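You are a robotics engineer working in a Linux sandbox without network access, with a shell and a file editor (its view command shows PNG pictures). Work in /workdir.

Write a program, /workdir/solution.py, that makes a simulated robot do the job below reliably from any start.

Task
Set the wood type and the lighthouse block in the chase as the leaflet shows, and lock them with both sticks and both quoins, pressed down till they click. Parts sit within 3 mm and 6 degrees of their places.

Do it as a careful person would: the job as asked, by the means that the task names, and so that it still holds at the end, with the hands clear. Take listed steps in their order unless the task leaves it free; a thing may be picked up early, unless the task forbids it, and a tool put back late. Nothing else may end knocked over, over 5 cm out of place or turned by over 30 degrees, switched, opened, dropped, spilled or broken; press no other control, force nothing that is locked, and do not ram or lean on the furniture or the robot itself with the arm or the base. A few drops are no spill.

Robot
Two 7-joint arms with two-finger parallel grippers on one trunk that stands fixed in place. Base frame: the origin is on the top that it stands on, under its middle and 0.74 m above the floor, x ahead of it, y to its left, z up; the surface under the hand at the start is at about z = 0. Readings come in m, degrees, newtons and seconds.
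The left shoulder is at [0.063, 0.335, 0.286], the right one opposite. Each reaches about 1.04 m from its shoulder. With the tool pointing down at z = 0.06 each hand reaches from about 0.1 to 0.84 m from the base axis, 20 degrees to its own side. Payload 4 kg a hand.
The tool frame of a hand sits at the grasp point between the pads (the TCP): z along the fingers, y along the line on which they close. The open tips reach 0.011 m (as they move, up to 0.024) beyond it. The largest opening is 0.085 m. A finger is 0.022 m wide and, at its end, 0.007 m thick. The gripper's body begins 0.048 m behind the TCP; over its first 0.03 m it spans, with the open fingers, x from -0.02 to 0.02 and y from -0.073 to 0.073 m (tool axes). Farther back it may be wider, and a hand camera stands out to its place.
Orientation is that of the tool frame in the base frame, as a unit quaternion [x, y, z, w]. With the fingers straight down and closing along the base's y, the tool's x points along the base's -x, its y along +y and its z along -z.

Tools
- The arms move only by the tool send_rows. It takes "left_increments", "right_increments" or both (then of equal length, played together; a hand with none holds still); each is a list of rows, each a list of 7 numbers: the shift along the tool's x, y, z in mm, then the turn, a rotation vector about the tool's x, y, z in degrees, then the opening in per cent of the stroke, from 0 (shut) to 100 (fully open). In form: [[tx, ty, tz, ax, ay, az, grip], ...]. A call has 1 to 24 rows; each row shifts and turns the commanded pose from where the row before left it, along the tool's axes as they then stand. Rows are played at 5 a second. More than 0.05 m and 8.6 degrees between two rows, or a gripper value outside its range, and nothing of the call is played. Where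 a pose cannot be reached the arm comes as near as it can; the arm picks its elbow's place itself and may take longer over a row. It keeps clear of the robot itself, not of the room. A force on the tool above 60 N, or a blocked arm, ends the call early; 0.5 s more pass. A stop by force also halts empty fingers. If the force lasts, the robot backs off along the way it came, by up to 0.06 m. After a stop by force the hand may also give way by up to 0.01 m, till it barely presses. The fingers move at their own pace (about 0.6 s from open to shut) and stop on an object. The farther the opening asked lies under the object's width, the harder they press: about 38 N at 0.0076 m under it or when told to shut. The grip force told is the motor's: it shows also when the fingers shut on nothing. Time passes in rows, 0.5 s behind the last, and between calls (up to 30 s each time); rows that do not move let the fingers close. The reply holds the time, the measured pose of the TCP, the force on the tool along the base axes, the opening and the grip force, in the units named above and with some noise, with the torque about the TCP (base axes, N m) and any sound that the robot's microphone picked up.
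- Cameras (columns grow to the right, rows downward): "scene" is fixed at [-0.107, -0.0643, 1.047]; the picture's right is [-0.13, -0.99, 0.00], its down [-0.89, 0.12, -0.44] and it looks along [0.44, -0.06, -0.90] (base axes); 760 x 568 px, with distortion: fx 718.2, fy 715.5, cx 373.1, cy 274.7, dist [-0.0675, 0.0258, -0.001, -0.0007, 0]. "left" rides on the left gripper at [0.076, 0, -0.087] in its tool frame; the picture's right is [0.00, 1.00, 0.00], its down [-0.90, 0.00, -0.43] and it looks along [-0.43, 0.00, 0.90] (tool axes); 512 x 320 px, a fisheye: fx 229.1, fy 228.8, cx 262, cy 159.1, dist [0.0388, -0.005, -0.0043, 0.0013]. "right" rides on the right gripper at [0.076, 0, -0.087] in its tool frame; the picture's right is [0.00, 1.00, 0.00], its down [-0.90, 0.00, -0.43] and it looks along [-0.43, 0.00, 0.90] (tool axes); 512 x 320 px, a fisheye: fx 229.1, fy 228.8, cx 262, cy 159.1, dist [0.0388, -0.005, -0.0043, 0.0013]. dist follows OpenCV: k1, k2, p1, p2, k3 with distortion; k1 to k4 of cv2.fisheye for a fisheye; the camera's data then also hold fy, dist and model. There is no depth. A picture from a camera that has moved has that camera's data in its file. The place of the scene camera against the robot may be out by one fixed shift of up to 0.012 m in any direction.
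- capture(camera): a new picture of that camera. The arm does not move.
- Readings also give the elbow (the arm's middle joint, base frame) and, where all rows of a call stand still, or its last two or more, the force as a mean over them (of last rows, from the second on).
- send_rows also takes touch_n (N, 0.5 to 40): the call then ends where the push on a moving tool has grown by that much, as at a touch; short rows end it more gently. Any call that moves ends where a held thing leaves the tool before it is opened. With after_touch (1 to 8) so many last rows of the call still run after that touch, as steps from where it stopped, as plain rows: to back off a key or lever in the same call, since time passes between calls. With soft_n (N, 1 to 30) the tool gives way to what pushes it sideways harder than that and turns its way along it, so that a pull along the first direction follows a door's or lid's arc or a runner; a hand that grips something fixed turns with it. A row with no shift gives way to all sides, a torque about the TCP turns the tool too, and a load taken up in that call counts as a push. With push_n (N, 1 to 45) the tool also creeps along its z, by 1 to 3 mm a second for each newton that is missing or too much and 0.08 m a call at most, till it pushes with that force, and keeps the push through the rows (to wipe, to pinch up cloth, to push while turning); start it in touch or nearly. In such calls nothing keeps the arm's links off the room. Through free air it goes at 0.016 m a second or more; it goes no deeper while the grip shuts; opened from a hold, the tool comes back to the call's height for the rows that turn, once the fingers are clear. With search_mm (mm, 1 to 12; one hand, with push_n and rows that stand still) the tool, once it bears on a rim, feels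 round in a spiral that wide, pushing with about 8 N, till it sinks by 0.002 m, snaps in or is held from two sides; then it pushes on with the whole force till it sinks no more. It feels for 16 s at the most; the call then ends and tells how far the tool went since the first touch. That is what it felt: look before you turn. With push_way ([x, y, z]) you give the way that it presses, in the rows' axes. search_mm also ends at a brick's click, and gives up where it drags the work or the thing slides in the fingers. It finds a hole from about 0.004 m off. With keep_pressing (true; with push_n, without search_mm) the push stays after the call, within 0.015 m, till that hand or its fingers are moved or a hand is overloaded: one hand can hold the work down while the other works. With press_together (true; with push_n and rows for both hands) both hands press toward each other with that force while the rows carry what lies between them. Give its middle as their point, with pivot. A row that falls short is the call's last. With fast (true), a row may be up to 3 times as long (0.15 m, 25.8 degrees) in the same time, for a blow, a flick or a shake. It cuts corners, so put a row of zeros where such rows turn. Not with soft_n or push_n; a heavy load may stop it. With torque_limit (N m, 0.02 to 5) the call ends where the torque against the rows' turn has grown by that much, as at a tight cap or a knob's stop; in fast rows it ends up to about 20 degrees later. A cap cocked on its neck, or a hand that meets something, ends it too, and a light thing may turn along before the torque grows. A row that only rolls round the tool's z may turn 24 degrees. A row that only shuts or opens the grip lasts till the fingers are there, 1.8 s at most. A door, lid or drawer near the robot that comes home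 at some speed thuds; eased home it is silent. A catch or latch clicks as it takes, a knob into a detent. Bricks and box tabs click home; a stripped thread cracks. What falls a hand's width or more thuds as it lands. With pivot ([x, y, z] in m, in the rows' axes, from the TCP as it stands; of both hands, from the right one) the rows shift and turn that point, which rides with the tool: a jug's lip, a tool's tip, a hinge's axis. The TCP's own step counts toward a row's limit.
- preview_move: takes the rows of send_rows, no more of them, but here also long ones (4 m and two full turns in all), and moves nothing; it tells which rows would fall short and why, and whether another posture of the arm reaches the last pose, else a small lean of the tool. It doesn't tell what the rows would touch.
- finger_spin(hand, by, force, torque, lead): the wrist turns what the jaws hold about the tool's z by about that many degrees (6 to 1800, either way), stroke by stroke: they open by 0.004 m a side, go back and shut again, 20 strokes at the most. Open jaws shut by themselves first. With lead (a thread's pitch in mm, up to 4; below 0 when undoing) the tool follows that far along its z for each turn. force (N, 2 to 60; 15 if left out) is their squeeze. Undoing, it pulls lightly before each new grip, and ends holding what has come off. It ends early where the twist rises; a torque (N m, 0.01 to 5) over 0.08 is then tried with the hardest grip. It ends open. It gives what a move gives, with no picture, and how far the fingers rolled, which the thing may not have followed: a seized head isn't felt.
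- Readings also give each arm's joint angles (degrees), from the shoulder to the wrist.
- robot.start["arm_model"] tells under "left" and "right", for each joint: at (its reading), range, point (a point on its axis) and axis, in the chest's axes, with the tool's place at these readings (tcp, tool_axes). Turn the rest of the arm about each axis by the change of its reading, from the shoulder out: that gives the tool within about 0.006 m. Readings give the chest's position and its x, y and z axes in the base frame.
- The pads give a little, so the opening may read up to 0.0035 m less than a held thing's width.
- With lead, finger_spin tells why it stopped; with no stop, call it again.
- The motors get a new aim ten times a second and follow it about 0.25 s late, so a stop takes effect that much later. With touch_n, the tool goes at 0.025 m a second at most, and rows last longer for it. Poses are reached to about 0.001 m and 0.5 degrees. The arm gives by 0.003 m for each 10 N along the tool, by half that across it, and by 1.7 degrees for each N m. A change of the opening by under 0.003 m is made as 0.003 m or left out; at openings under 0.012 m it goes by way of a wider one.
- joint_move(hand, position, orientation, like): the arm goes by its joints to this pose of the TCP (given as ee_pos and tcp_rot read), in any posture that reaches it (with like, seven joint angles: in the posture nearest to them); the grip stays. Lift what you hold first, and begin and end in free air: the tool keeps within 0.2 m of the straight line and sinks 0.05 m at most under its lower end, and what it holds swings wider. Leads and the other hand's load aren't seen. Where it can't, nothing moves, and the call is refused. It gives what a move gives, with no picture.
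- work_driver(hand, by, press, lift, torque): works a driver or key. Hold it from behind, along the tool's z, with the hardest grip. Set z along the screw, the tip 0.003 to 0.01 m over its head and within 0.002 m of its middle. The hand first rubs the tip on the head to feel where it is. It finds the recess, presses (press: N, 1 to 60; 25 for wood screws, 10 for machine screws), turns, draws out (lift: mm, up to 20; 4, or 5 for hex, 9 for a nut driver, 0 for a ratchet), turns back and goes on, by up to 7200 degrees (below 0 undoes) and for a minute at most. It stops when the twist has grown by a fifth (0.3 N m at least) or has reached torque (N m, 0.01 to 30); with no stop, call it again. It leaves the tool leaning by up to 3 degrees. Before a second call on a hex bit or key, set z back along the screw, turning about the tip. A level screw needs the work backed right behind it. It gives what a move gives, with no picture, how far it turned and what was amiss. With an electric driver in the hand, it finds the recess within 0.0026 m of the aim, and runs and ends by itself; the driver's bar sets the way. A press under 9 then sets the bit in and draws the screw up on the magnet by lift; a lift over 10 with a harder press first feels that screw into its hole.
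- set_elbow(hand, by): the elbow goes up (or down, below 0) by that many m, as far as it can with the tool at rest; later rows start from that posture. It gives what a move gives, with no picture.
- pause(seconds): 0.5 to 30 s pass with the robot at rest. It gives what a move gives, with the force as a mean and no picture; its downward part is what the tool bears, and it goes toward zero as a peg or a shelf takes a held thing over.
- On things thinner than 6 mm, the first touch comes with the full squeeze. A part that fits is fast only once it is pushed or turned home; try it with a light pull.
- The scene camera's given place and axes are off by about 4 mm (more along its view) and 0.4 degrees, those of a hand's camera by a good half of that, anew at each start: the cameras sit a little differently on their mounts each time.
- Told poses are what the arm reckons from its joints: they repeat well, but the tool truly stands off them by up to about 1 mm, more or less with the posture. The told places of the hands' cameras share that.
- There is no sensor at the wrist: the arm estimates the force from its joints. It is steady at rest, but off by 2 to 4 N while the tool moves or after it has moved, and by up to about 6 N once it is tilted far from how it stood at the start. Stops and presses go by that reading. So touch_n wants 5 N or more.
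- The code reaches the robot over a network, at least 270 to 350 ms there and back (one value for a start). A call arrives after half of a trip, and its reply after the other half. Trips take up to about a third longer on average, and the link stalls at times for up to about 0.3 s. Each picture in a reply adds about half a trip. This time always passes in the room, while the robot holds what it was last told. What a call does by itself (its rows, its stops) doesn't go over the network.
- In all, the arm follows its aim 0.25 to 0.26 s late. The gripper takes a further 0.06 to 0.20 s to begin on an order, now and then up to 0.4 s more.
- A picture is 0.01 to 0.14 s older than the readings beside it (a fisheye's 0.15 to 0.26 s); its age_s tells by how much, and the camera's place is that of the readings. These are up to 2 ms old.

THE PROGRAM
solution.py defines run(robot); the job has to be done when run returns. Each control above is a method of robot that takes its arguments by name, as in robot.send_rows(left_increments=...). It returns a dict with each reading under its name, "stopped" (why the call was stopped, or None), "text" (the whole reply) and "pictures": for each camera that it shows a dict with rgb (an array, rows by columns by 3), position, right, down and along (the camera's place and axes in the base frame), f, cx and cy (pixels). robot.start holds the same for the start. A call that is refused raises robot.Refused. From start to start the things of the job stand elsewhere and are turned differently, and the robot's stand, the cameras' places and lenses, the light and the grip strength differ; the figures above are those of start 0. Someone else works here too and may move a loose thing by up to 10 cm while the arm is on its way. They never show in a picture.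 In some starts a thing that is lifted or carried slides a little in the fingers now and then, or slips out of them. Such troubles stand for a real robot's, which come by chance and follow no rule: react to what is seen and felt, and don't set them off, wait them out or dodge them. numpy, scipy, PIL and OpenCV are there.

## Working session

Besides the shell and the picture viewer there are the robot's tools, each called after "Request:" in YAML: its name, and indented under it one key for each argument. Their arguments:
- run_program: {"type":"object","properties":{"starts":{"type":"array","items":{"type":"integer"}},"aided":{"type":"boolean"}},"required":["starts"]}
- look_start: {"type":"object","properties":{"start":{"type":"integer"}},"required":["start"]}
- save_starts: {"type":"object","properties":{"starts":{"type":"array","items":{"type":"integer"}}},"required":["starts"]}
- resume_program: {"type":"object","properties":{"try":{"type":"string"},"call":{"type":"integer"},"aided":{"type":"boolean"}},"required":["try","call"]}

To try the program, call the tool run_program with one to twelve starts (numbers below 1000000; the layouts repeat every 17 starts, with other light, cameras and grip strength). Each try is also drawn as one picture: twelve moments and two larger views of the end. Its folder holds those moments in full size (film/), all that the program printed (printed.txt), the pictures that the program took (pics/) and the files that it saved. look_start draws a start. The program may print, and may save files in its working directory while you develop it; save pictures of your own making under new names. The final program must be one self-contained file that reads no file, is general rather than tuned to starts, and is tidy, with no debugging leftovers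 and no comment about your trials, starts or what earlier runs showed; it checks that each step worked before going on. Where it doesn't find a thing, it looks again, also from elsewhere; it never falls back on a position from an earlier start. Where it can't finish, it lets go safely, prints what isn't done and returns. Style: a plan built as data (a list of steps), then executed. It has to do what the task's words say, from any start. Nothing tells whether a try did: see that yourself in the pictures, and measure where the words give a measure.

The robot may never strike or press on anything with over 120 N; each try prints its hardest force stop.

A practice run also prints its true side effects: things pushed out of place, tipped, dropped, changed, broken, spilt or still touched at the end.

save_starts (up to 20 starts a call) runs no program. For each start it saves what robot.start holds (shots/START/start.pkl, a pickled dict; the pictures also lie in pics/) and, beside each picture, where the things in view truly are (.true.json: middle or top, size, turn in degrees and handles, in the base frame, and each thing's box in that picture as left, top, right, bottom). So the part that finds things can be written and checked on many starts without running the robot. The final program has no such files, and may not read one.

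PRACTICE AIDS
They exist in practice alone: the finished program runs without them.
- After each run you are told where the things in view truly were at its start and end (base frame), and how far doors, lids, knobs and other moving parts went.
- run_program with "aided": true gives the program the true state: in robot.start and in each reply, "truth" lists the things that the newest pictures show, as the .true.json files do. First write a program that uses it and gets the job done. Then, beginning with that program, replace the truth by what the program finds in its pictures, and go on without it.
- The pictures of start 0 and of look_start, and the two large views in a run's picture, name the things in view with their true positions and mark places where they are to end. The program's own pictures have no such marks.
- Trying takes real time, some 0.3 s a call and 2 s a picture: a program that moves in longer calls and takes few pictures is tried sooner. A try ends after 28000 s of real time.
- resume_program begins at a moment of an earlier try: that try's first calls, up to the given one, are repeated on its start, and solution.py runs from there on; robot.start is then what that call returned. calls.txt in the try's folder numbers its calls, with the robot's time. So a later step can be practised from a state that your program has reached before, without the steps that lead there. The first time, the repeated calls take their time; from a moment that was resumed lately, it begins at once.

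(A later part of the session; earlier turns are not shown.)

```bash
cd /workdir && ls && wc -l src/*.py && cat build.py devrun.py last.sh
```

```text
__pycache__
build.py
cam.py
devlib.py
devrun.py
ds.py
dv.py
kin.py
last.sh
main.py
mont.py
par.sh
pics
rec.py
runs
shots
solution.py
src
start0
t1.py
t2.py
t3.py
t_chase.py
truth.py
v
  136 src/a_geom.py
  193 src/b_parts.py
  235 src/c_view.py
  252 src/c_w_find.py
  145 src/d_arm.py
  114 src/e_room.py
  237 src/f_plan.py
   54 src/g_steps.py
  467 src/h_job.py
 1833 total
import glob
open('/workdir/main.py','w').write(''.join(open(f).read() for f in sorted(glob.glob('/workdir/src/*.py'))))
import sys,time,traceback,pickle; sys.path.insert(0,'/workdir')
import main; from main import *; from rec import Rec
np.set_printoptions(precision=1,suppress=True,linewidth=200)
LOG=open('trace.txt','w'); T0=time.time()
def nm(k): return k.name[7:] if k in LETTERS else ''.join(w[0] for w in k.name.split())
def log(*a): print(*a,file=LOG,flush=True)
def instrument(r):
    def wrap(cls,name,after):
        f=getattr(cls,name)
        def g(s,*a,**k):
            n=len(r.log)-1
            try: x=f(s,*a,**k)
            except Setback as e: log('%d-%d'%(n,len(r.log)-1),name,'SETBACK',str(e)[:90]); raise
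            log('%d-%d'%(n,len(r.log)-1),name,after(s,x,*a)); return x
        setattr(cls,name,g)
    def st(x): return 'None' if not x else '%s %.2f %s lean %.0f turns %d'%(nm(x.kind),x.score,x.centre.round(),lean_of(x.pose),turns_needed(x.kind,x.pose))
    wrap(Job,'find_loose',lambda s,x,*a:' '.join('%s%.2f'%(nm(k),v.score) for k,v in s.room.loose.items())+' t=%.0f'%(time.time()-T0))
    wrap(Job,'inspect',lambda s,x,*a:st(x))
    wrap(Job,'pick',lambda s,x,arm,si,g:'%s w %.1f/%.1f tz %.2f'%(arm.side,arm.width,g.width,arm.pose[2,2]))
    f=Job.check_grip
    def cg(s,arm,view):
        b=arm.held[1]; x=f(s,arm,view); d=arm.held[1]; log('   grip %.2f'%s.grip_score,d[:3,3]-b[:3,3],np.degrees(vector_of(d[:3,:3]@b[:3,:3].T))); return x
    Job.check_grip=cg
    h=Job.track_chase
    def tc(s,*a):
        b=s.room.chase; h(s,*a); d=inverse(b)@s.room.chase; log('   chase %.2f'%s.chase_support,d[:2,3],'z%.1f yaw %.2f'%(s.room.chase[2,3],yaw_of(d)))
    Job.track_chase=tc
    for n in('put_down','set_aside','insert','shove','press','survey','calibrate_camera'): wrap(Job,n,lambda s,x,*a:'' if x is None else x)
    wrap(Job,'do',lambda s,x,step:'%s %s t=%.0f'%(nm(step.kind),x,time.time()-T0))
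    main.print=lambda *a:(log(*a),a[0].startswith(('  home','press')) or print(str(a[0])[:110]))
def run(robot,body=None):
    r=Rec(robot); instrument(r)
    try: (body or main.run)(r)
    except Exception: traceback.print_exc(limit=-4,file=sys.stdout)
    finally: r.save(); print('calls',len(r.log),'t %.0f'%(time.time()-T0))
R=$(ls -d /workdir/runs/* | tail -1); [ -n "$1" ] && R=$(ls -d /workdir/runs/*start$1 | tail -1); echo $R; cut -c1-170 $R/trace.txt
```

```bash
cd /workdir && cat src/a_geom.py src/b_parts.py
```

```text
"""Set wood type and a lighthouse block in a chase and lock the forme with sticks and quoins.

Lengths are in millimetres, angles in degrees, poses are 4 x 4 matrices in the base frame.
"""
import itertools
from dataclasses import dataclass, field, replace
from functools import cached_property

import cv2
import numpy as np
from scipy import fft, ndimage
from scipy.spatial.transform import Rotation


# ---------------------------------------------------------------------------------------------
# Geometry
# ---------------------------------------------------------------------------------------------

X, Y, Z = np.eye(3)


def frame(rotation=None, origin=(0, 0, 0)):
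    pose = np.eye(4)
    if rotation is not None:
        pose[:3, :3] = rotation
    pose[:3, 3] = origin
    return pose


def shift(x=0.0, y=0.0, z=0.0):
    return frame(None, (x, y, z))


def rotation_of(vector):
    """Rotation matrix of a rotation vector given in radians."""
    return cv2.Rodrigues(np.asarray(vector, float))[0]


def vector_of(rotation):
    return Rotation.from_matrix(rotation).as_rotvec()


def turn(axis, degrees):
    return frame(rotation_of(np.asarray(axis, float) * np.radians(degrees)))


def inverse(pose):
    return frame(pose[:3, :3].T, -pose[:3, :3].T @ pose[:3, 3])


def apply(pose, points):
    return np.asarray(points, float) @ pose[:3, :3].T + pose[:3, 3]


def moved(pose, offset):
    """The pose shifted along the base axes."""
    return frame(pose[:3, :3], pose[:3, 3] + offset)


def yaw_of(pose):
    return np.degrees(np.arctan2(pose[1, 0], pose[0, 0]))


def gap(a, b):
    """Distance and angle between two poses."""
    cosine = (np.trace(a[:3, :3].T @ b[:3, :3]) - 1) / 2
    return np.linalg.norm(a[:3, 3] - b[:3, 3]), np.degrees(np.arccos(np.clip(cosine, -1, 1)))


def between(a, b, share):
    rotation = a[:3, :3] @ rotation_of(share * vector_of(a[:3, :3].T @ b[:3, :3]))
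    return frame(rotation, a[:3, 3] + share * (b[:3, 3] - a[:3, 3]))


def length(vectors):
    return np.sqrt(np.einsum("...i,...i", vectors, vectors))


def largest(vectors):
    return np.maximum(np.maximum(vectors[..., 0], vectors[..., 1]), vectors[..., 2])


def unit(vectors):
    return vectors / (length(vectors)[..., None] + 1e-12)


def lean_of(pose):
    """How far a box at this pose is from resting flat on one of its faces."""
    return np.degrees(np.arccos(min(1.0, np.abs(pose[2, :3]).max())))


def levelled(pose):
    """The nearest pose in which a box rests flat."""
    axis = np.abs(pose[2, :3]).argmax()
    up = pose[:3, axis] * np.sign(pose[2, axis])
    return frame(rotation_of(unit(np.cross(up, Z)) * np.radians(lean_of(pose))) @ pose[:3, :3], pose[:3, 3])


def corners(low, high):
    return np.array(list(itertools.product(*zip(low, high))), float)


def upright_tool(yaw, pitch=0.0):
    """Tool pointing down; at yaw 0 its camera is on the -x side, and pitch raises the camera."""
    return turn(Z, yaw) @ frame(np.diag([-1.0, 1.0, -1.0])) @ turn(Y, pitch)


@dataclass
class Box:
    pose: np.ndarray
    half: np.ndarray

    @staticmethod
    def spanning(low, high, pose=np.eye(4)):
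        low, high = np.array(low, float), np.array(high, float)
        return Box(pose @ shift(*(low + high) / 2), (high - low) / 2)

    @property
    def top(self):
        return self.pose[2, 3] + np.abs(self.pose[2, :3]) @ self.half

    def distance(self, points):
        over = np.abs((points - self.pose[:3, 3]) @ self.pose[:3, :3]) - self.half
        return length(np.maximum(over, 0)) + np.minimum(largest(over), 0)

    def blocks(self, eye, points):
        """Whether the box stands between the eye and each point."""
        start = (eye - self.pose[:3, 3]) @ self.pose[:3, :3]
        way = (points - eye) @ self.pose[:3, :3] + 1e-9
        near, far = (-self.half - start) / way, (self.half - start) / way
        enter, leave = largest(np.minimum(near, far)), -largest(-np.maximum(near, far))
        return (enter < leave) & (leave > 0) & (enter < 1 - 1.0 / length(way))


class Setback(Exception):
    """Something did not go as planned; the step has to look again and start over."""


# ---------------------------------------------------------------------------------------------
# Models of the chase and the parts
# ---------------------------------------------------------------------------------------------

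@dataclass
class Edges:
    """Points along a model's edges, with the edge's direction and the normals of its two faces."""
    points: np.ndarray
    along: np.ndarray
    faces: np.ndarray
    inked: np.ndarray

    def __add__(self, other):
        return Edges(*(np.concatenate([a, b]) for a, b in zip(vars(self).values(), vars(other).values())))


def line_edges(lines, spacing, inked=False):
    """Edges from (start, end, first face normal, second face normal) tuples."""
    rows = []
    for start, end, first, second in lines:
        start, end = np.array(start, float), np.array(end, float)
        count = max(1, round(np.linalg.norm(end - start) / spacing))
        rows += [(start + (k + 0.5) / count * (end - start), unit(end - start), (first, second), inked)
                 for k in range(count)]
    return Edges(*(np.array(column) for column in zip(*rows)))


def ring_lines(ring, height, lid=Z):
    """The level edges of a prism whose outline runs with the material on its left."""
    return [((*a, height), (*b, height), lid, unit(np.array([b[1] - a[1], a[0] - b[0], 0.0])))
            for a, b in zip(ring, [*ring[1:], ring[0]])]


def rectangle(left, bottom, right, top):
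    return [(left, bottom), (right, bottom), (right, top), (left, top)]


def box_skin(box, spacing):
    """Points spread over a box's faces, clear of its edges, and their normals."""
    spans = [np.linspace(-1, 1, max(2, int(2 * half / spacing))) * max(half - 0.7 * spacing, 0)
             for half in box.half]
    points, normals = [], []
    for axis, side in itertools.product(range(3), (-1, 1)):
        face = list(itertools.product(*spans[:axis], [side * box.half[axis]], *spans[axis + 1:]))
        points += face
        normals += [side * np.eye(3)[axis]] * len(face)
    return apply(box.pose, points), np.array(normals)


def box_lines(low, high):
    ring = rectangle(*low[:2], *high[:2])
    top, foot = ring_lines(ring, high[2]), ring_lines(ring, low[2], -Z)
    return top + foot + [(foot[k][0], top[k][0], top[k - 1][3], top[k][3]) for k in range(4)]


# The chase's frame lies on the table under its middle; x runs along the lines of type, y up the forme.
FLOOR, WALL = 6.0, 20.0
LEFT, RIGHT, BOTTOM, TOP = -88.8, 76.8, -45.4, 57.5
LONG_NOTCH, LONG_NOTCH_DEPTH = (-41.35, 15.45), -59.5
SHORT_NOTCH, SHORT_NOTCH_DEPTH = (-6.9, 33.9), 91.0
OUTER_X, OUTER_Y = 103.0, 71.5

CHASE_RING = [(LEFT, TOP), (RIGHT, TOP), (RIGHT, SHORT_NOTCH[1]), (SHORT_NOTCH_DEPTH, SHORT_NOTCH[1]),
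              (SHORT_NOTCH_DEPTH, SHORT_NOTCH[0]), (RIGHT, SHORT_NOTCH[0]), (RIGHT, BOTTOM),
              (LONG_NOTCH[1], BOTTOM), (LONG_NOTCH[1], LONG_NOTCH_DEPTH),
              (LONG_NOTCH[0], LONG_NOTCH_DEPTH), (LONG_NOTCH[0], BOTTOM), (LEFT, BOTTOM)]
CHASE_EDGES = line_edges(
    ring_lines(CHASE_RING, WALL) + [(a, b, side, side) for a, b, _, side in ring_lines(CHASE_RING, FLOOR)]
    + ring_lines(rectangle(-OUTER_X, -OUTER_Y, OUTER_X, OUTER_Y), WALL), 4)
CHASE_WALLS = [Box.spanning((x0, y0, 0), (x1, y1, WALL)) for x0, y0, x1, y1 in (
    (-OUTER_X, -OUTER_Y, LEFT, OUTER_Y), (-OUTER_X, TOP, OUTER_X, OUTER_Y),
    (SHORT_NOTCH_DEPTH, -OUTER_Y, OUTER_X, OUTER_Y), (-OUTER_X, -OUTER_Y, OUTER_X, LONG_NOTCH_DEPTH),
    (RIGHT, SHORT_NOTCH[1], OUTER_X, OUTER_Y), (RIGHT, -OUTER_Y, OUTER_X, SHORT_NOTCH[0]),
    (LONG_NOTCH[1], -OUTER_Y, OUTER_X, BOTTOM), (-OUTER_X, -OUTER_Y, LONG_NOTCH[0], BOTTOM))]


def arc(x, y, across, along, start, end):
    """Points on a slightly squared ellipse, as the bowls of the letters are cut."""
    angles = np.radians(np.linspace(start, end, 1 + int(abs(end - start) / 15)))
    rays = np.c_[np.cos(angles), np.sin(angles)]
    return [tuple(point) for point in np.sign(rays) * np.abs(rays) ** 0.72 * (across, along) + (x, y)]


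def mirrored(half):
    """A whole outline from its right half, given from the bottom up."""
    return [*half, *((-x, y) for x, y in reversed(half) if x)]


@dataclass(eq=False)
class Kind:
    """A box-shaped thing: its size, colour, place in the chase and the inked figure on its face.

    The figure stands out by relief; plain is the part of the face that bears no finer lines.
    """
    name: str
    size: tuple
    colour: str
    place: np.ndarray = None
    figure: list = field(default_factory=list)
    relief: float = 0.0
    two_way: bool = False
    plain: tuple = (-99, -99, 99, 99)

    def __post_init__(self):
        self.size = np.array(self.size, float)
        self.half = self.size / 2
        self.corners = corners(-self.half, self.half)
        self.grain = max(1.0, np.sqrt(self.size[0] * self.size[1]) / 55)
        shoulder = self.half - self.relief * Z
        self.body = Box.spanning(-self.half, shoulder)
        self.solids = [self.body]
        self.edges = line_edges(box_lines(-self.half, shoulder), 3.5 * self.grain)
        self.skin, self.normals = box_skin(self.body, 2.5 * self.grain)
        points, normals = box_skin(self.body, 4 * self.grain)
        self.halo = points + 4.5 * self.grain * normals
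        self.halo_sides = (normals @ np.r_[np.eye(3), -np.eye(3)].T > 0.5).astype(float)
        self.inked = np.zeros(len(self.skin), bool)
        if self.figure:
            self.cut_figure()
        axes = (X, Y, Z) if not self.figure else (Z,) if self.two_way else ()
        self.symmetries = [np.eye(4), *(turn(axis, 180) for axis in axes)]

    def cut_figure(self):
        top, face = self.half[2], self.normals[:, 2] > 0.5
        depth = np.array([[cv2.pointPolygonTest(np.float32(ring), tuple(point[:2]), True)
                           for ring in self.figure] for point in self.skin])
        self.inked = face & ((depth > 0).sum(axis=1) % 2 == 1)
        self.skin[face, 2] = top
        within = ((self.skin[:, :2] > self.plain[:2]) & (self.skin[:, :2] < self.plain[2:])).all(axis=1)
        plain = ~face | within & (np.abs(depth).min(axis=1) > 1.2)
        outline = [line for ring in self.figure for line in ring_lines(ring, top)]
        self.edges += line_edges(
            [(a, b, Z, unit(0.13 * Z - side)) for a, b, _, side in outline]
            + [(a - self.relief * Z, b - self.relief * Z, Z, unit(0.13 * Z + side))
               for a, b, _, side in outline], 3 * self.grain, inked=True)
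        walls = line_edges(outline, 2.5)
        count = len(walls.points) if self.relief else 0
        self.skin = np.r_[self.skin[plain], walls.points[:count] - 0.4 * self.relief * Z]
        self.normals = np.r_[self.normals[plain], walls.faces[:count, 1]]
        self.inked = np.r_[self.inked[plain], np.ones(count, bool)]

    def box(self, pose):
        return Box(pose, self.half)

    def height(self, pose):
        return np.abs(pose[2, :3]) @ self.size

    @cached_property
    def stances(self):
        """The ways in which it can rest that look different, face up first."""
        found = []
        for stance in (np.eye(4), turn(X, 90), turn(Y, 90), turn(Y, -90), turn(X, -90), turn(X, 180)):
            if not any((other @ flip)[2, :3] @ stance[2, :3] > 0.9
                       for other in found for flip in self.symmetries):
                found.append(stance)
        return found


def letter(name, width, left, row, figure, two_way=False):
    place = shift(LEFT + left + width / 2, TOP - 22.2 - 44.1 * row, FLOOR + 11.5)
    return Kind("letter " + name, (width, 44, 23), "wood", place, figure, 3.0, two_way)


LETTER_W = letter("W", 41, 0, 0, [mirrored(
    [(0, 3.5), (5.5, -19), (11.2, -19), (18.2, 19), (12.2, 19), (7.9, -5.4), (3, 19)])])
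LETTER_O = letter("O", 30, 41, 0, [arc(0, 0, 13, 19.2, 0, 345), arc(0, 0, 6.3, 12.5, 345, 0)], True)
LETTER_L = letter("L", 23, 71, 0, [[(-9.6, -19), (9.3, -19), (9.3, 19), (2.7, 19), (2.7, -12.4), (-9.6, -12.4)]])
LETTER_E = letter("E", 25, 0, 1, [[
    (-10.2, -19), (10, -19), (10, 19), (-10.2, 19), (-10.2, 12.4), (3.3, 12.4), (3.3, 3.2), (-7, 3.2),
    (-7, -3.2), (3.3, -3.2), (3.3, -12.4), (-10.2, -12.4)]])
LETTER_D = letter("D", 28, 25, 1, [[(11.9, -19), (11.9, 19), *arc(3, 0, 15, 19, 90, 270)],
                                   [(5.4, 12.4), (5.4, -12.4), *arc(3, 0, 8.4, 12.4, 270, 90)]])
LETTER_I = letter("I", 14.5, 53, 1, [rectangle(-3.3, -19, 3.3, 19)], True)
LETTER_T = letter("T", 26.5, 67.5, 1, [mirrored([(3.3, -19), (3.3, 12.4), (11, 12.4), (11, 19)])])
LIGHTHOUSE = Kind("lighthouse block", (56, 88, 23), "wood", shift(LEFT + 122.4, TOP - 44.2, FLOOR + 11.5), [
    mirrored([(20.8, -26.2), (12.3, -18), (8.7, -17.8), (7.8, -8.5)]), mirrored([(6.9, -2.4), (6.1, 6.5)]),
    mirrored([(5.2, 12.3), (4.5, 21), (7.3, 21), (7.3, 23)]), mirrored([(6.6, 30.5), (0, 36.5)]),
    [(-23.2, 22), (-9, 27.1), (-23.2, 32)], [(23.2, 32), (9, 27.1), (23.2, 22)]],
    plain=(-23, -26, 23, 39))
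LONG_STICK = Kind("long stick", (165, 14, 19), "brown", shift((LEFT + RIGHT) / 2, BOTTOM + 7.1, FLOOR + 9.5))
SHORT_STICK = Kind("short stick", (88, 14, 19), "brown", shift(RIGHT - 7.1, TOP - 44.3, FLOOR + 9.5) @ turn(Z, 90))
LONG_QUOIN = Kind("long quoin", (56, 14, 22), "red", shift(np.mean(LONG_NOTCH), BOTTOM - 7, FLOOR + 11))
SHORT_QUOIN = Kind("short quoin", (40, 14, 22), "red",
                   shift(RIGHT + 7, np.mean(SHORT_NOTCH), FLOOR + 11) @ turn(Z, 90))
LETTERS = [LETTER_W, LETTER_O, LETTER_L, LETTER_E, LETTER_D, LETTER_I, LETTER_T]
PARTS = [*LETTERS, LIGHTHOUSE, LONG_STICK, SHORT_STICK, LONG_QUOIN, SHORT_QUOIN]

BOARD = Kind("board", (220, 250, 9), "wood")
CHASE = Kind("chase", (2 * OUTER_X, 2 * OUTER_Y, WALL), "ink")
CHASE.edges = replace(CHASE_EDGES, points=CHASE_EDGES.points - WALL / 2 * Z)
CHASE.solids = [Box(shift(z=-WALL / 2) @ wall.pose, wall.half) for wall in CHASE_WALLS]
```

```bash
cd /workdir && cat src/d_arm.py src/e_room.py src/g_steps.py
```

```text
# ---------------------------------------------------------------------------------------------
# Arms
# ---------------------------------------------------------------------------------------------

STROKE = 85.0
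JOINT_LOW = np.array([-150, -60, -1, 12, -165, 7, -167])
JOINT_HIGH = np.array([150, 115, 1, 143, 165, 112, 167])


def tip_reach(opening):
    """How far the fingertips stand beyond the TCP; they swing on parallel links."""
    return np.sqrt(57.15 ** 2 - (opening / 2 - 5.5) ** 2) - 32.85


class Arm:
    """One arm, kept in the posture with its elbow straight up."""

    def __init__(self, robot, side):
        self.robot, self.side = robot, side
        model = robot.start["arm_model"][side]
        points = np.array(model["point"]) * 1000
        chest = np.array(robot.start["chest position"]) * 1000
        self.shoulder = chest + (points[0, 0], points[0, 1], points[1, 2])
        self.upper = np.linalg.norm(points[3] - points[1])
        self.fore = np.linalg.norm(points[5] - points[3])
        self.hand = np.linalg.norm(np.array(model["tcp"]) * 1000 - points[5])
        self.sense = np.sign(model["axis"][0][2])
        self.opening = STROKE
        self.read(robot.start)
        self.aim = self.pose
        self.camera = Camera(self.pose, robot.start["pictures"][side])
        self.outward = np.sign(self.shoulder[1])
        self.park = shift(290, 470 * self.outward, 300) @ upright_tool(90 * self.outward)
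        self.held = None

    def read(self, reply):
        side = self.side
        self.pose = frame(Rotation.from_quat(reply[side + "_tcp_rot"]).as_matrix(),
                          np.array(reply[side + "_ee_pos"]) * 1000)
        self.joints = np.array(reply[side + "_joint angles"])
        self.force = np.array(reply[side + "_wrist_force"])
        self.width = reply[side + "_grip_width"] * 1000
        self.squeeze = reply[side + "_finger_force"]
        self.reply = reply

    def solve(self, poses):
        """Joint angles for a stack of tool poses, and whether each lies within the limits."""
        poses = np.asarray(poses).reshape(-1, 4, 4)
        wrist = poses[:, :3, 3] - self.hand * poses[:, :3, 2] - self.shoulder
        reach = np.linalg.norm(wrist, axis=1)
        bend = (reach ** 2 - self.upper ** 2 - self.fore ** 2) / (2 * self.upper * self.fore)
        elbow = np.arccos(np.clip(bend, -1, 1))
        heading = np.arctan2(wrist[:, 1], wrist[:, 0])
        lift = np.arccos(wrist[:, 2] / reach) - np.arctan2(
            self.fore * np.sin(elbow), self.upper + self.fore * np.cos(elbow))
        forearm = Rotation.from_euler("ZY", np.c_[heading, lift + elbow]).as_matrix()
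        rest = forearm.transpose(0, 2, 1) @ poses[:, :3, :3] * (-1, -1, 1)
        joints = np.degrees(np.c_[
            self.sense * heading, lift, 0 * lift, elbow,
            -self.sense * np.arctan2(rest[:, 1, 2], rest[:, 0, 2]),
            np.arccos(np.clip(rest[:, 2, 2], -1, 1)),
            -self.sense * np.arctan2(rest[:, 2, 1], -rest[:, 2, 0])])
        return joints, ((joints >= JOINT_LOW) & (joints <= JOINT_HIGH)).all(axis=1)

    def reaches_all(self, paths):
        """For paths of equal length, whether the arm can follow each without a joint wrapping round."""
        joints, within = self.solve(paths)
        steps = np.abs(np.diff(joints.reshape(*paths.shape[:2], 7), axis=1))
        return within.reshape(paths.shape[:2]).all(axis=1) & (steps < 100).all(axis=(1, 2))

    def reaches(self, poses):
        return self.reaches_all(np.array([poses]))[0]

    def forward(self, joints):
        return (frame(None, self.shoulder) @ turn(Z, self.sense * joints[0]) @ turn(Y, joints[1])
                @ shift(z=self.upper) @ turn(Y, joints[3]) @ shift(z=self.fore)
                @ turn(Z, -self.sense * joints[4]) @ turn(Y, joints[5])
                @ turn(Z, 180 - self.sense * joints[6]) @ shift(z=self.hand))

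    def swing(self, start, goal):
        """Poses from start to goal, even in the joints and never lower than the straight line."""
        (first, last), _ = self.solve([start, goal])
        count = max(2, int(np.abs(last - first).max() / 8) + 1)
        path = []
        for share in np.arange(1, count) / count:
            pose = self.forward(first + share * (last - first))
            pose[2, 3] = max(pose[2, 3], start[2, 3] + share * (goal[2, 3] - start[2, 3]))
            path.append(pose)
        return path + [goal]

    def row(self, before, after):
        step = inverse(before) @ after
        values = [*step[:3, 3], *np.degrees(vector_of(step[:3, :3])), self.opening / STROKE * 100]
        return [float(value) for value in values]

    def send(self, rows, **options):
        self.read(self.robot.send_rows(**{self.side + "_increments": rows}, **options))
        return self.reply["stopped"]

    def follow(self, path, step=45.0, angle=8.2, rest=0, **options):
        """Move through the poses in straight pieces. Returns why the arm stopped early, if it did."""
        marks = [self.aim]
        for goal in path:
            start = marks[-1]
            distance, degrees = gap(start, goal)
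            count = max(1, int(np.ceil(max(distance / step, degrees / angle))))
            marks += [between(start, goal, (k + 1) / count) for k in range(count)]
        marks += marks[-1:] * rest
        rows = [self.row(a, b) for a, b in zip(marks, marks[1:])]
        for first in range(0, len(rows), 24):
            stopped = self.send(rows[first:first + 24], **options)
            if stopped:
                self.aim = self.pose
                return stopped
        distance, degrees = gap(self.pose, marks[-1])
        fell_short = (distance > 6 or degrees > 3) and np.linalg.norm(self.force) < 7
        self.aim = self.pose if fell_short else marks[-1]
        return "the arm fell short" if fell_short else None

    def move(self, path, **options):
        stopped = self.follow(path, **options)
        if stopped:
            raise Setback(f"the {self.side} arm was stopped: {stopped}")

    def look(self):
        """A picture of the hand's camera; the arm has to be at rest."""
        picture = self.robot.capture(camera=self.side)["pictures"][self.side]
        self.camera.refine_rig(self.pose, picture)
        view = View(picture, self.camera)
        view.hide_gripper(self.width)
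        return view

    def fingers(self, opening):
        self.opening = float(np.clip(opening, 0, STROKE))
        self.send([self.row(self.aim, self.aim)])

    def unfold(self, goal):
        """Go to a pose high in free air by the joints, taking up the elbow-up posture."""
        self.read(self.robot.joint_move(
            hand=self.side, position=(goal[:3, 3] / 1000).tolist(),
            orientation=Rotation.from_matrix(goal[:3, :3]).as_quat().tolist(),
            like=self.solve(goal)[0][0].tolist()))
        self.aim = self.pose


# ---------------------------------------------------------------------------------------------
# The room
# ---------------------------------------------------------------------------------------------

CAMERA_AT = np.array([76.0, 0.0, -87.0])
CAMERA_AIM = np.array([-0.24, 0.0, 0.97])

# Spheres (x, y, z, radius) in the tool frame: linkage, housing, camera and wrist.
HAND_SPHERES = np.array(
    [(0, y, -66, 21) for y in (-54, -27, 0, 27, 54)]
    + [(0, 0, -105, 42), (0, 0, -145, 44), (0, 0, -195, 48), (0, 0, -250, 48), (0, 0, -310, 55)]
    + [(82, 0, -100, 23), (66, 0, -130, 22), (55, -25, -165, 28), (55, 25, -165, 28)], float)


def finger_back(height):
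    """Thickness of a finger at some height above its tip."""
    return np.interp(height, (6.0, 6.1, 38.0, 45.0), (7.0, 12.5, 12.5, 32.0))


def finger_points(opening):
    heights = np.array([0, 6, 6.1, 14, 22, 30, 38, 45.0])
    points = [(x, side * (opening / 2 + share * back), tip_reach(opening) - height)
              for side in (-1, 1) for height, back in zip(heights, finger_back(heights))
              for share in (0, 1) for x in (-11, -4, 4, 11)]
    return np.array(points)


def clearance(poses, points, boxes, radii=0.0, table=True):
    """For each pose, the least distance from the points that it carries to the boxes and the table."""
    poses = np.asarray(poses).reshape(-1, 4, 4)
    placed = points @ poses[:, :3, :3].transpose(0, 2, 1) + poses[:, None, :3, 3]
    least = (placed[..., 2] - radii).min(axis=1) if table else np.full(len(poses), 1e3)
    centre = placed.mean(axis=1)
    spread = np.linalg.norm(points - points.mean(axis=0), axis=1).max() + np.max(radii)
    for box in boxes:
        near = box.distance(centre) - spread < np.minimum(least, 30)
        if near.any():
            least[near] = np.minimum(least[near], (box.distance(placed[near]) - radii).min(axis=1))
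    return least


def hand_clearance(poses, boxes):
    return clearance(poses, HAND_SPHERES[:, :3], boxes, HAND_SPHERES[:, 3])


def looking_at(point, distance, yaw, pitch):
    """The tool pose that has a point in the free middle of the hand camera's picture."""
    pose = upright_tool(yaw, pitch)
    return moved(pose, point - apply(pose, CAMERA_AT + distance * CAMERA_AIM))


ROBOT_BODY = [Box.spanning((-150, -45, 0), (75, 45, 130)), Box.spanning((-150, -45, 0), (10, 45, 900)),
              Box.spanning((10, 285, 0), (110, 385, 350)), Box.spanning((10, -385, 0), (110, -285, 350))]
TABLE_LOW, TABLE_HIGH = np.array([50.0, -720.0]), np.array([620.0, 520.0])


class Clutter:
    """Shelves and cloths, as the cells of space that look blue or yellow from every side."""
    LOW, HIGH, CELL = np.array([60, -900, 7.5]), np.array([760, 700, 140]), 15.0

    def __init__(self):
        axes = (np.arange(a, b, self.CELL) for a, b in zip(self.LOW, self.HIGH))
        self.cells = np.stack(np.meshgrid(*axes, indexing="ij"), axis=-1)
        self.seen, self.filled = np.zeros((2, *self.cells.shape[:3]))
        self.field = np.full(self.seen.shape, 1e3)

    def carve(self, views, hiding):
        for view in views:
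            seen = view.sees(self.cells, hiding)
            self.seen += seen
            self.filled += seen * view.sample(view.colours["clutter"], view.project(self.cells))
        solid = ndimage.binary_opening(self.filled > 0.8 * self.seen + 0.3, np.ones((3, 3, 1)))
        if solid.any():
            self.field = self.CELL * (ndimage.distance_transform_edt(~solid) - ndimage.distance_transform_edt(solid))

    def distance(self, points):
        index = np.moveaxis((points - self.LOW) / self.CELL, -1, 0)
        inside = ndimage.map_coordinates(self.field, index.reshape(3, -1), order=1, mode="nearest")
        return inside.reshape(points.shape[:-1]) + np.maximum(points[..., 2] - self.HIGH[2], 0)


class Room:
    """What is believed to stand where. Parts that are set are kept in the chase's frame."""

    def __init__(self):
        self.chase = None
        self.boards, self.easel = [], []
        self.clutter = Clutter()
        self.loose, self.seated = {}, {}

    def forme(self, without=None):
        """The chase's walls and the parts in it, in the chase's frame."""
        return CHASE_WALLS + [Box(pose @ solid.pose, solid.half) for kind, pose in self.seated.items()
                              if kind is not without for solid in kind.solids]

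    def ground(self):
        floor = Box.spanning((-OUTER_X, -OUTER_Y, -40), (OUTER_X, OUTER_Y, FLOOR), self.chase)
        return [*self.boards, floor]

    def screens(self, without=None):
        """What may hide a loose part from a camera."""
        return [*self.easel, *ROBOT_BODY, *(Box(self.chase @ box.pose, box.half) for box in self.forme(without))]

    def evidence(self, views, without=None):
        return Evidence(views, self.screens(without), self.ground())

    def obstacles(self, without=None):
        return [*self.ground(), *self.screens(without), self.clutter,
                *(one.box for one in self.loose.values() if one.kind is not without)]

    def in_chase(self, pose):
        return inverse(self.chase) @ pose


# ---------------------------------------------------------------------------------------------
# The plan
# ---------------------------------------------------------------------------------------------

@dataclass
class Step:
    """How one part goes in.

    The fingers close along the part's axis "across", with their tips one of "depths" under its top.
    "way_in" lists offsets (x, y, z, tilt) from its place, in its own axes; it tilts about the foot
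    of its left end. "finish" is what the fingertips do once they have let go.
    """
    kind: Kind
    across: np.ndarray
    depths: tuple
    way_in: list
    finish: str

    def grasps(self):
        return [replace(grasp_of(self.kind, side * self.across, -Z, 0, 0, depth - self.kind.half[2], spare),
                        cost=0.5 * rank + (spare < 10))
                for side in (1, -1) for rank, depth in enumerate(self.depths) for spare in (14, 7)]

    def entry(self):
        """The poses of the part on its way in, in the chase's frame."""
        foot = shift(-self.kind.half[0], 0, -self.kind.half[2])
        return [self.kind.place @ shift(x, y, z) @ foot @ turn(Y, -tilt) @ inverse(foot)
                for x, y, z, tilt in self.way_in]


def type_step(kind, slack):
    """A letter is stood a finger's room to the right of its place and then pushed home."""
    return Step(kind, X, (18, 14, 11), [(16.5, -3.5, 27), (16.5, -3.5, 0.8), (16.5, -slack, 0.8)], "push")


def lock_step(kind, depth, last_height, finish):
    """A stick or quoin is led along its neighbour, dipped in at one end, levelled and pressed home."""
    tilt = np.degrees(7 / kind.size[0])
    return Step(kind, Y, (depth,), [
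        (2.5, -5, 27, 0), (2.5, -5, 16.3, 0), (2.5, 0.9, 16.3, 0), (2.5, 0.9, 10.5, tilt),
        (-0.9, 0.9, 10.5, tilt), (-0.9, 0.9, 10.5, 0), (-0.3, 0.5, last_height, 0)], finish)


PLAN = [
    *(type_step(kind, -0.6) for kind in (LETTER_W, LETTER_O, LETTER_L)),
    *(type_step(kind, 1.0) for kind in (LETTER_E, LETTER_D, LETTER_I, LETTER_T)),
    Step(LIGHTHOUSE, X, (7.5,), [(12, -3.5, 27), (12, -3.5, 2), (12, -0.8, 2)], "push"),
    lock_step(LONG_STICK, 5, 10.5, "press"),
    lock_step(SHORT_STICK, 5, 10.5, "press"),
    lock_step(LONG_QUOIN, 8, 8, "click"),
    lock_step(SHORT_QUOIN, 8, 8, "click"),
]
```

```bash
cd /workdir && cat src/f_plan.py
```

```text
# ---------------------------------------------------------------------------------------------
# Planning of looks, grasps and routes
# ---------------------------------------------------------------------------------------------

WIDEST_GRIP = 66.0
HOVER = 55.0
STANCES = [np.eye(4), turn(X, 90), turn(X, -90), turn(Y, 90), turn(Y, -90), turn(X, 180)]


def turns_needed(kind, pose):
    """How many quarter turns between the fingers bring a part face up."""
    axis = np.abs(pose[2, :3]).argmax()
    if axis == 2:
        return 2 if kind.figure and pose[2, 2] < 0 else 0
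    return 1 if kind.size[1 - axis] <= WIDEST_GRIP else 2


@dataclass(eq=False)
class Grasp:
    """A hold on a part: the tool's pose in the part's frame, and the openings round and on it."""
    tool: np.ndarray
    width: float
    opening: float
    cost: float = 0.0


def pad_area(kind, tool, width):
    """How much of a part's side lies between the pads."""
    pad = np.array([(x, 0, tip_reach(width) - up) for x in range(-10, 11, 2) for up in range(1, 30, 2)])
    return 4.0 * (kind.body.distance(apply(tool, pad)) < 0).sum()


def grasp_of(kind, across, down, pitch, aside, depth, spare=14.0):
    """The grasp that closes along an axis of the part, with its tips so far beyond the part's middle."""
    width = np.abs(across) @ kind.size
    square = frame(np.c_[np.cross(across, down), across, down])
    tool = square @ shift(aside) @ turn(Y, pitch) @ shift(z=depth - tip_reach(width))
    return Grasp(tool, width, width + spare)


def free_grasps(kind, pose):
    """All firm grasps of a part as it lies, whatever it is wanted for."""
    found = []
    for axis, side in itertools.product(range(3), (-1, 1)):
        if kind.size[axis] > WIDEST_GRIP or abs(pose[2, axis]) > 0.72:
            continue
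        upward = max(set(range(3)) - {axis}, key=lambda other: abs(pose[2, other]))
        across, down = side * np.eye(3)[axis], -np.sign(pose[2, upward]) * np.eye(3)[upward]
        reach, high = kind.half[3 - axis - upward], kind.half[upward]
        for pitch, aside, depth, spare in itertools.product(
                range(-60, 76, 15), (0, -0.35 * reach, 0.35 * reach), (6, 3, 0, -3, -0.6 * high), (14, 7)):
            grasp = grasp_of(kind, across, down, pitch, aside, depth, spare)
            area = pad_area(kind, grasp.tool, grasp.width)
            grasp.cost = 400 / (area + 1) + abs(aside) / 10 + (spare < 10)
            if area >= 80:
                found.append(grasp)
    return found


def backed(tools, distances):
    """For each tool pose, the poses so far back along its fingers."""
    return np.asarray(tools).reshape(-1, 1, 4, 4) @ np.array([shift(z=-distance) for distance in distances])


class Planner:
    """Chooses poses and routes that an arm can reach and that keep clear of the room."""

    def __init__(self, room, arms):
        self.room, self.arms = room, arms
        self.failures = []

    def grudge(self, arm, tool):
        """Extra cost of a pose like one at which this arm has failed before."""
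        gaps = [gap(tool, pose) for who, pose in self.failures if who is arm]
        return 3.0 * sum(distance < 30 and angle < 20 for distance, angle in gaps)

    def route(self, arm, goal):
        """Poses from where the arm is to a goal, as low as the things in between allow."""
        kind, grip = arm.held or (None, None)
        points = finger_points(arm.width if kind else arm.opening)
        if kind:
            points = np.r_[points, apply(grip, kind.edges.points[::3])]
        boxes, options = self.room.obstacles(kind), []
        for rise in (0, 25, 60, 110, 170, 240):
            floor = min(arm.aim[2, 3], goal[2, 3]) + rise
            start, end = (moved(pose, (0, 0, max(0, floor - pose[2, 3]))) for pose in (arm.aim, goal))
            path = [start, *arm.swing(start, end), goal]
            if arm.reaches(path[1:]):
                dense = [between(a, b, share) for a, b in zip(path, path[1:]) for share in (0, 0.33, 0.67)]
                room_left = np.minimum(clearance(dense, points, boxes) - 8, hand_clearance(dense, boxes))
                margin = room_left.min() - min(12, room_left[0] - 1, room_left[-1] - 1)
                if margin >= 0:
                    return path
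                options.append((margin, path))
        margin, path = max(options, key=lambda option: option[0], default=(-99, None))
        if margin < -10:
            raise Setback(f"the {arm.side} arm has no free route")
        return path

    def viewpoint(self, arm, point, distance, earlier=(), facing=None, wrist=None):
        """A pose from which to look at a point, from another side than the earlier views."""
        boxes, now = self.room.obstacles(), arm.solve(arm.aim)[0][0]
        tries = list(itertools.product((1, 1.35, 1.8), range(0, 360, 20), (-15, 0, 15, 30, 45, 60)))
        tools = np.array([looking_at(point, distance * far, yaw, pitch) for far, yaw, pitch in tries])
        joints, within = arm.solve(tools)
        rays = tools[:, :3, :3] @ CAMERA_AIM
        costs = np.abs(joints - now).max(axis=1) / 150 + np.array(tries)[:, 0] * 3
        costs += 8 * np.maximum(0, 0.9 + rays[:, 2])
        for view in earlier:
            apart = np.degrees(np.arccos(np.clip(rays @ unit(point - view.pose[:3, 3]), -1, 1)))
            costs += np.maximum(0, 42 - apart) / 10
        if facing is not None:
            costs += 5 * np.maximum(rays @ facing, -0.6)
        if wrist is not None:
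            costs += np.abs(joints[:, 6] - wrist) / 20
        for index in np.argsort(costs):
            tool = tools[index]
            if (within[index] and joints[index, 1] > -15 and not self.grudge(arm, tool)
                    and hand_clearance(tool, boxes)[0] > 10 and clearance(tool, finger_points(STROKE), boxes)[0] > 20
                    and not any(box.blocks(apply(tool, CAMERA_AT), point) for box in self.room.easel + ROBOT_BODY)):
                return tool
        raise Setback(f"the {arm.side} hand finds no place to look from")

    def fitting(self, arm, kind, poses, grasps, boxes):
        """For each pair of a part's pose and a grasp, its cost; infinite where the hand cannot go."""
        tools = np.array([pose @ grasp.tool for pose, grasp in zip(poses, grasps)])
        paths = backed(tools, (0, 12, 30, HOVER))
        costs = np.where(arm.reaches_all(paths), 0.0, np.inf)
        hand = np.full(len(tools), 99.0)
        for openings in {(grasp.width, grasp.opening) for grasp in grasps}:
            chosen = np.isfinite(costs) & [(grasp.width, grasp.opening) == openings for grasp in grasps]
            if chosen.any():
                points = np.concatenate([finger_points(opening) for opening in openings])
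                firm = [box for box in boxes if box is not self.room.clutter]
                fingers = clearance(paths[chosen], points, firm).reshape(-1, 4).min(axis=1)
                soft = clearance(tools[chosen], points, [self.room.clutter], table=False)
                hand[chosen] = hand_clearance(paths[chosen], boxes).reshape(-1, 4).min(axis=1)
                costs[chosen] = np.where(fingers > 1.4, 0.25 * np.maximum(0, 3 - fingers), np.inf)
                costs[chosen] += 0.15 * np.maximum(0, 10 - soft)
        costs += np.where(hand > 1, 0.1 * np.maximum(0, 15 - hand), np.inf)
        return costs + 2 * (1 + tools[:, 2, 2]) ** 2

    def direct(self, step, pose):
        """The arm and grasp with which a part can go from this pose straight into the chase."""
        if turns_needed(step.kind, pose):
            return None
        boxes, options = self.room.obstacles(step.kind), []
        flips = [flip for flip in step.kind.symmetries if (pose @ flip)[2, 2] > 0]
        for arm, flip, grasp in itertools.product(self.arms, flips, step.grasps()):
            if self.can_set(arm, step, inverse(grasp.tool)):
                cost = self.fitting(arm, step.kind, [pose @ flip], [grasp], boxes)[0] + grasp.cost
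                cost += self.grudge(arm, pose @ flip @ grasp.tool) + length(pose[:3, 3] - arm.shoulder) / 400
                cost += abs(arm.solve(pose @ flip @ grasp.tool)[0][0, 6]) / 300
                options.append((cost, arm, replace(grasp, tool=flip @ grasp.tool)))
        cost, arm, grasp = min(options, key=lambda option: option[0], default=(np.inf, None, None))
        return (arm, grasp) if cost < 5.5 else None

    def can_set(self, arm, step, grip):
        """Whether an arm that holds the part so can bring it to its place."""
        tools = [self.room.chase @ pose @ inverse(grip) for pose in step.entry()]
        return arm.reaches([moved(tools[0], (0, 0, 25)), *tools]) and self.hand_is_clear(tools)

    def hand_is_clear(self, tools):
        return hand_clearance(tools, [*self.room.easel, *ROBOT_BODY]).min() > 3

    def free_spots(self, kind):
        """Level places with room to put a part down, as the points of the ground under them."""
        x, y = np.meshgrid(np.arange(170, 451, 20), np.arange(-520, 341, 20))
        spots = np.c_[x.ravel(), y.ravel(), np.zeros(x.size)]
        radius, free = length(kind.half[:2]), np.ones(x.size, bool)
        for board in self.room.boards:
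            border = Box(board.pose, board.half + 200 * Z).distance(spots)
            spots[border < 0, 2] = board.top
            free &= np.abs(border) > radius + np.where(border < 0, 4, 22)
        nearest = np.min([box.distance(spots + 12 * Z) for box in self.room.obstacles(kind)
                          if not any(box is board for board in self.room.boards)], axis=0)
        chase = Box(self.room.chase, np.array([OUTER_X, OUTER_Y, 99]))
        free &= (nearest > radius + 25) & (chase.distance(spots) > radius + 25)
        return spots[free], nearest[free] - radius

    def resting_place(self, arm, step, grasp, stance, near):
        """Where a part so held can be put down in a stance, such that the work can go on from there."""
        kind = step.kind
        spots, elbow_room = self.free_spots(kind)
        yaws = np.array([turn(Z, yaw) @ stance for yaw in range(0, 360, 20)])
        poses = np.repeat(yaws[None], len(spots), axis=0)
        poses[:, :, :3, 3] = (spots + kind.height(stance) / 2 * Z)[:, None]
        costs = (length(spots - near) + length(spots - self.room.chase[:3, 3])) / 400
        costs += np.maximum(0, 70 - elbow_room) / 40 + np.maximum(0, np.abs(spots[:, 0] - 320) - 50) / 60
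        poses, costs = poses.reshape(-1, 4, 4), np.repeat(costs, len(yaws))
        joints, within = arm.solve(poses @ grasp.tool)
        costs += np.abs(joints[:, 4]) / 120 + np.abs(joints[:, 6]) / 200 + np.maximum(0, joints[:, 3] - 125) / 15
        costs += np.maximum(0, 25 - joints[:, 5]) / 20 + np.maximum(0, joints[:, 5] - 100) / 20
        order = [index for index in np.argsort(costs) if within[index]][:400]
        if not order:
            return None
        boxes = self.room.obstacles(kind)
        costs = costs[order] + self.fitting(arm, kind, poses[order], [grasp] * len(order), boxes)
        for index in np.argsort(costs)[:60]:
            pose = poses[order[index]]
            if np.isfinite(costs[index]) and not self.grudge(arm, pose @ grasp.tool) and (
                    turns_needed(kind, pose) or self.direct(step, pose)):
                return pose
        return None

    def stances_for(self, kind, grasp):
        """The stances in which a part so held can be put on level ground, each with a cost."""
        found = []
        for stance in STANCES:
            tool = shift(z=kind.height(stance) / 2) @ stance @ grasp.tool
            if (abs(tool[2, 1]) < 0.2 and tool[2, 2] < -0.3 and hand_clearance(tool, [])[0] > 8
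                    and clearance(tool, finger_points(grasp.width), [])[0] > 1.4):
                found.append((10 * turns_needed(kind, stance) + 2 * (1 + tool[2, 2]) ** 2
                              + kind.height(stance) / 100, stance))
        return sorted(found, key=lambda option: option[0])

    def staging(self, step, pose):
        """The arm and grasp with which a part is best turned over or moved to a handier place."""
        kind, options = step.kind, []
        grasps = [grasp for grasp in free_grasps(kind, pose)
                  if (kind.box(inverse(grasp.tool)).distance(HAND_SPHERES[:, :3]) > HAND_SPHERES[:, 3] + 4).all()]
        for arm in self.arms:
            costs = self.fitting(arm, kind, [pose] * len(grasps), grasps, self.room.obstacles(kind))
            for cost, grasp in zip(costs + length(pose[:3, 3] - arm.shoulder) / 400, grasps):
                if np.isfinite(cost):
                    cost += grasp.cost + self.grudge(arm, pose @ grasp.tool)
                    options += [(cost + more, arm, grasp, stance) for more, stance in self.stances_for(kind, grasp)]
        tried = set()
        for _, arm, grasp, stance in sorted(options, key=lambda option: option[0]):
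            posture = (arm.side, *(stance @ grasp.tool)[2, :3].round(1), turns_needed(kind, stance))
            if posture not in tried:
                tried.add(posture)
                if self.resting_place(arm, step, grasp, stance, pose[:3, 3]) is not None:
                    return arm, grasp
        raise Setback(f"no hand can get at the {kind.name}")
```

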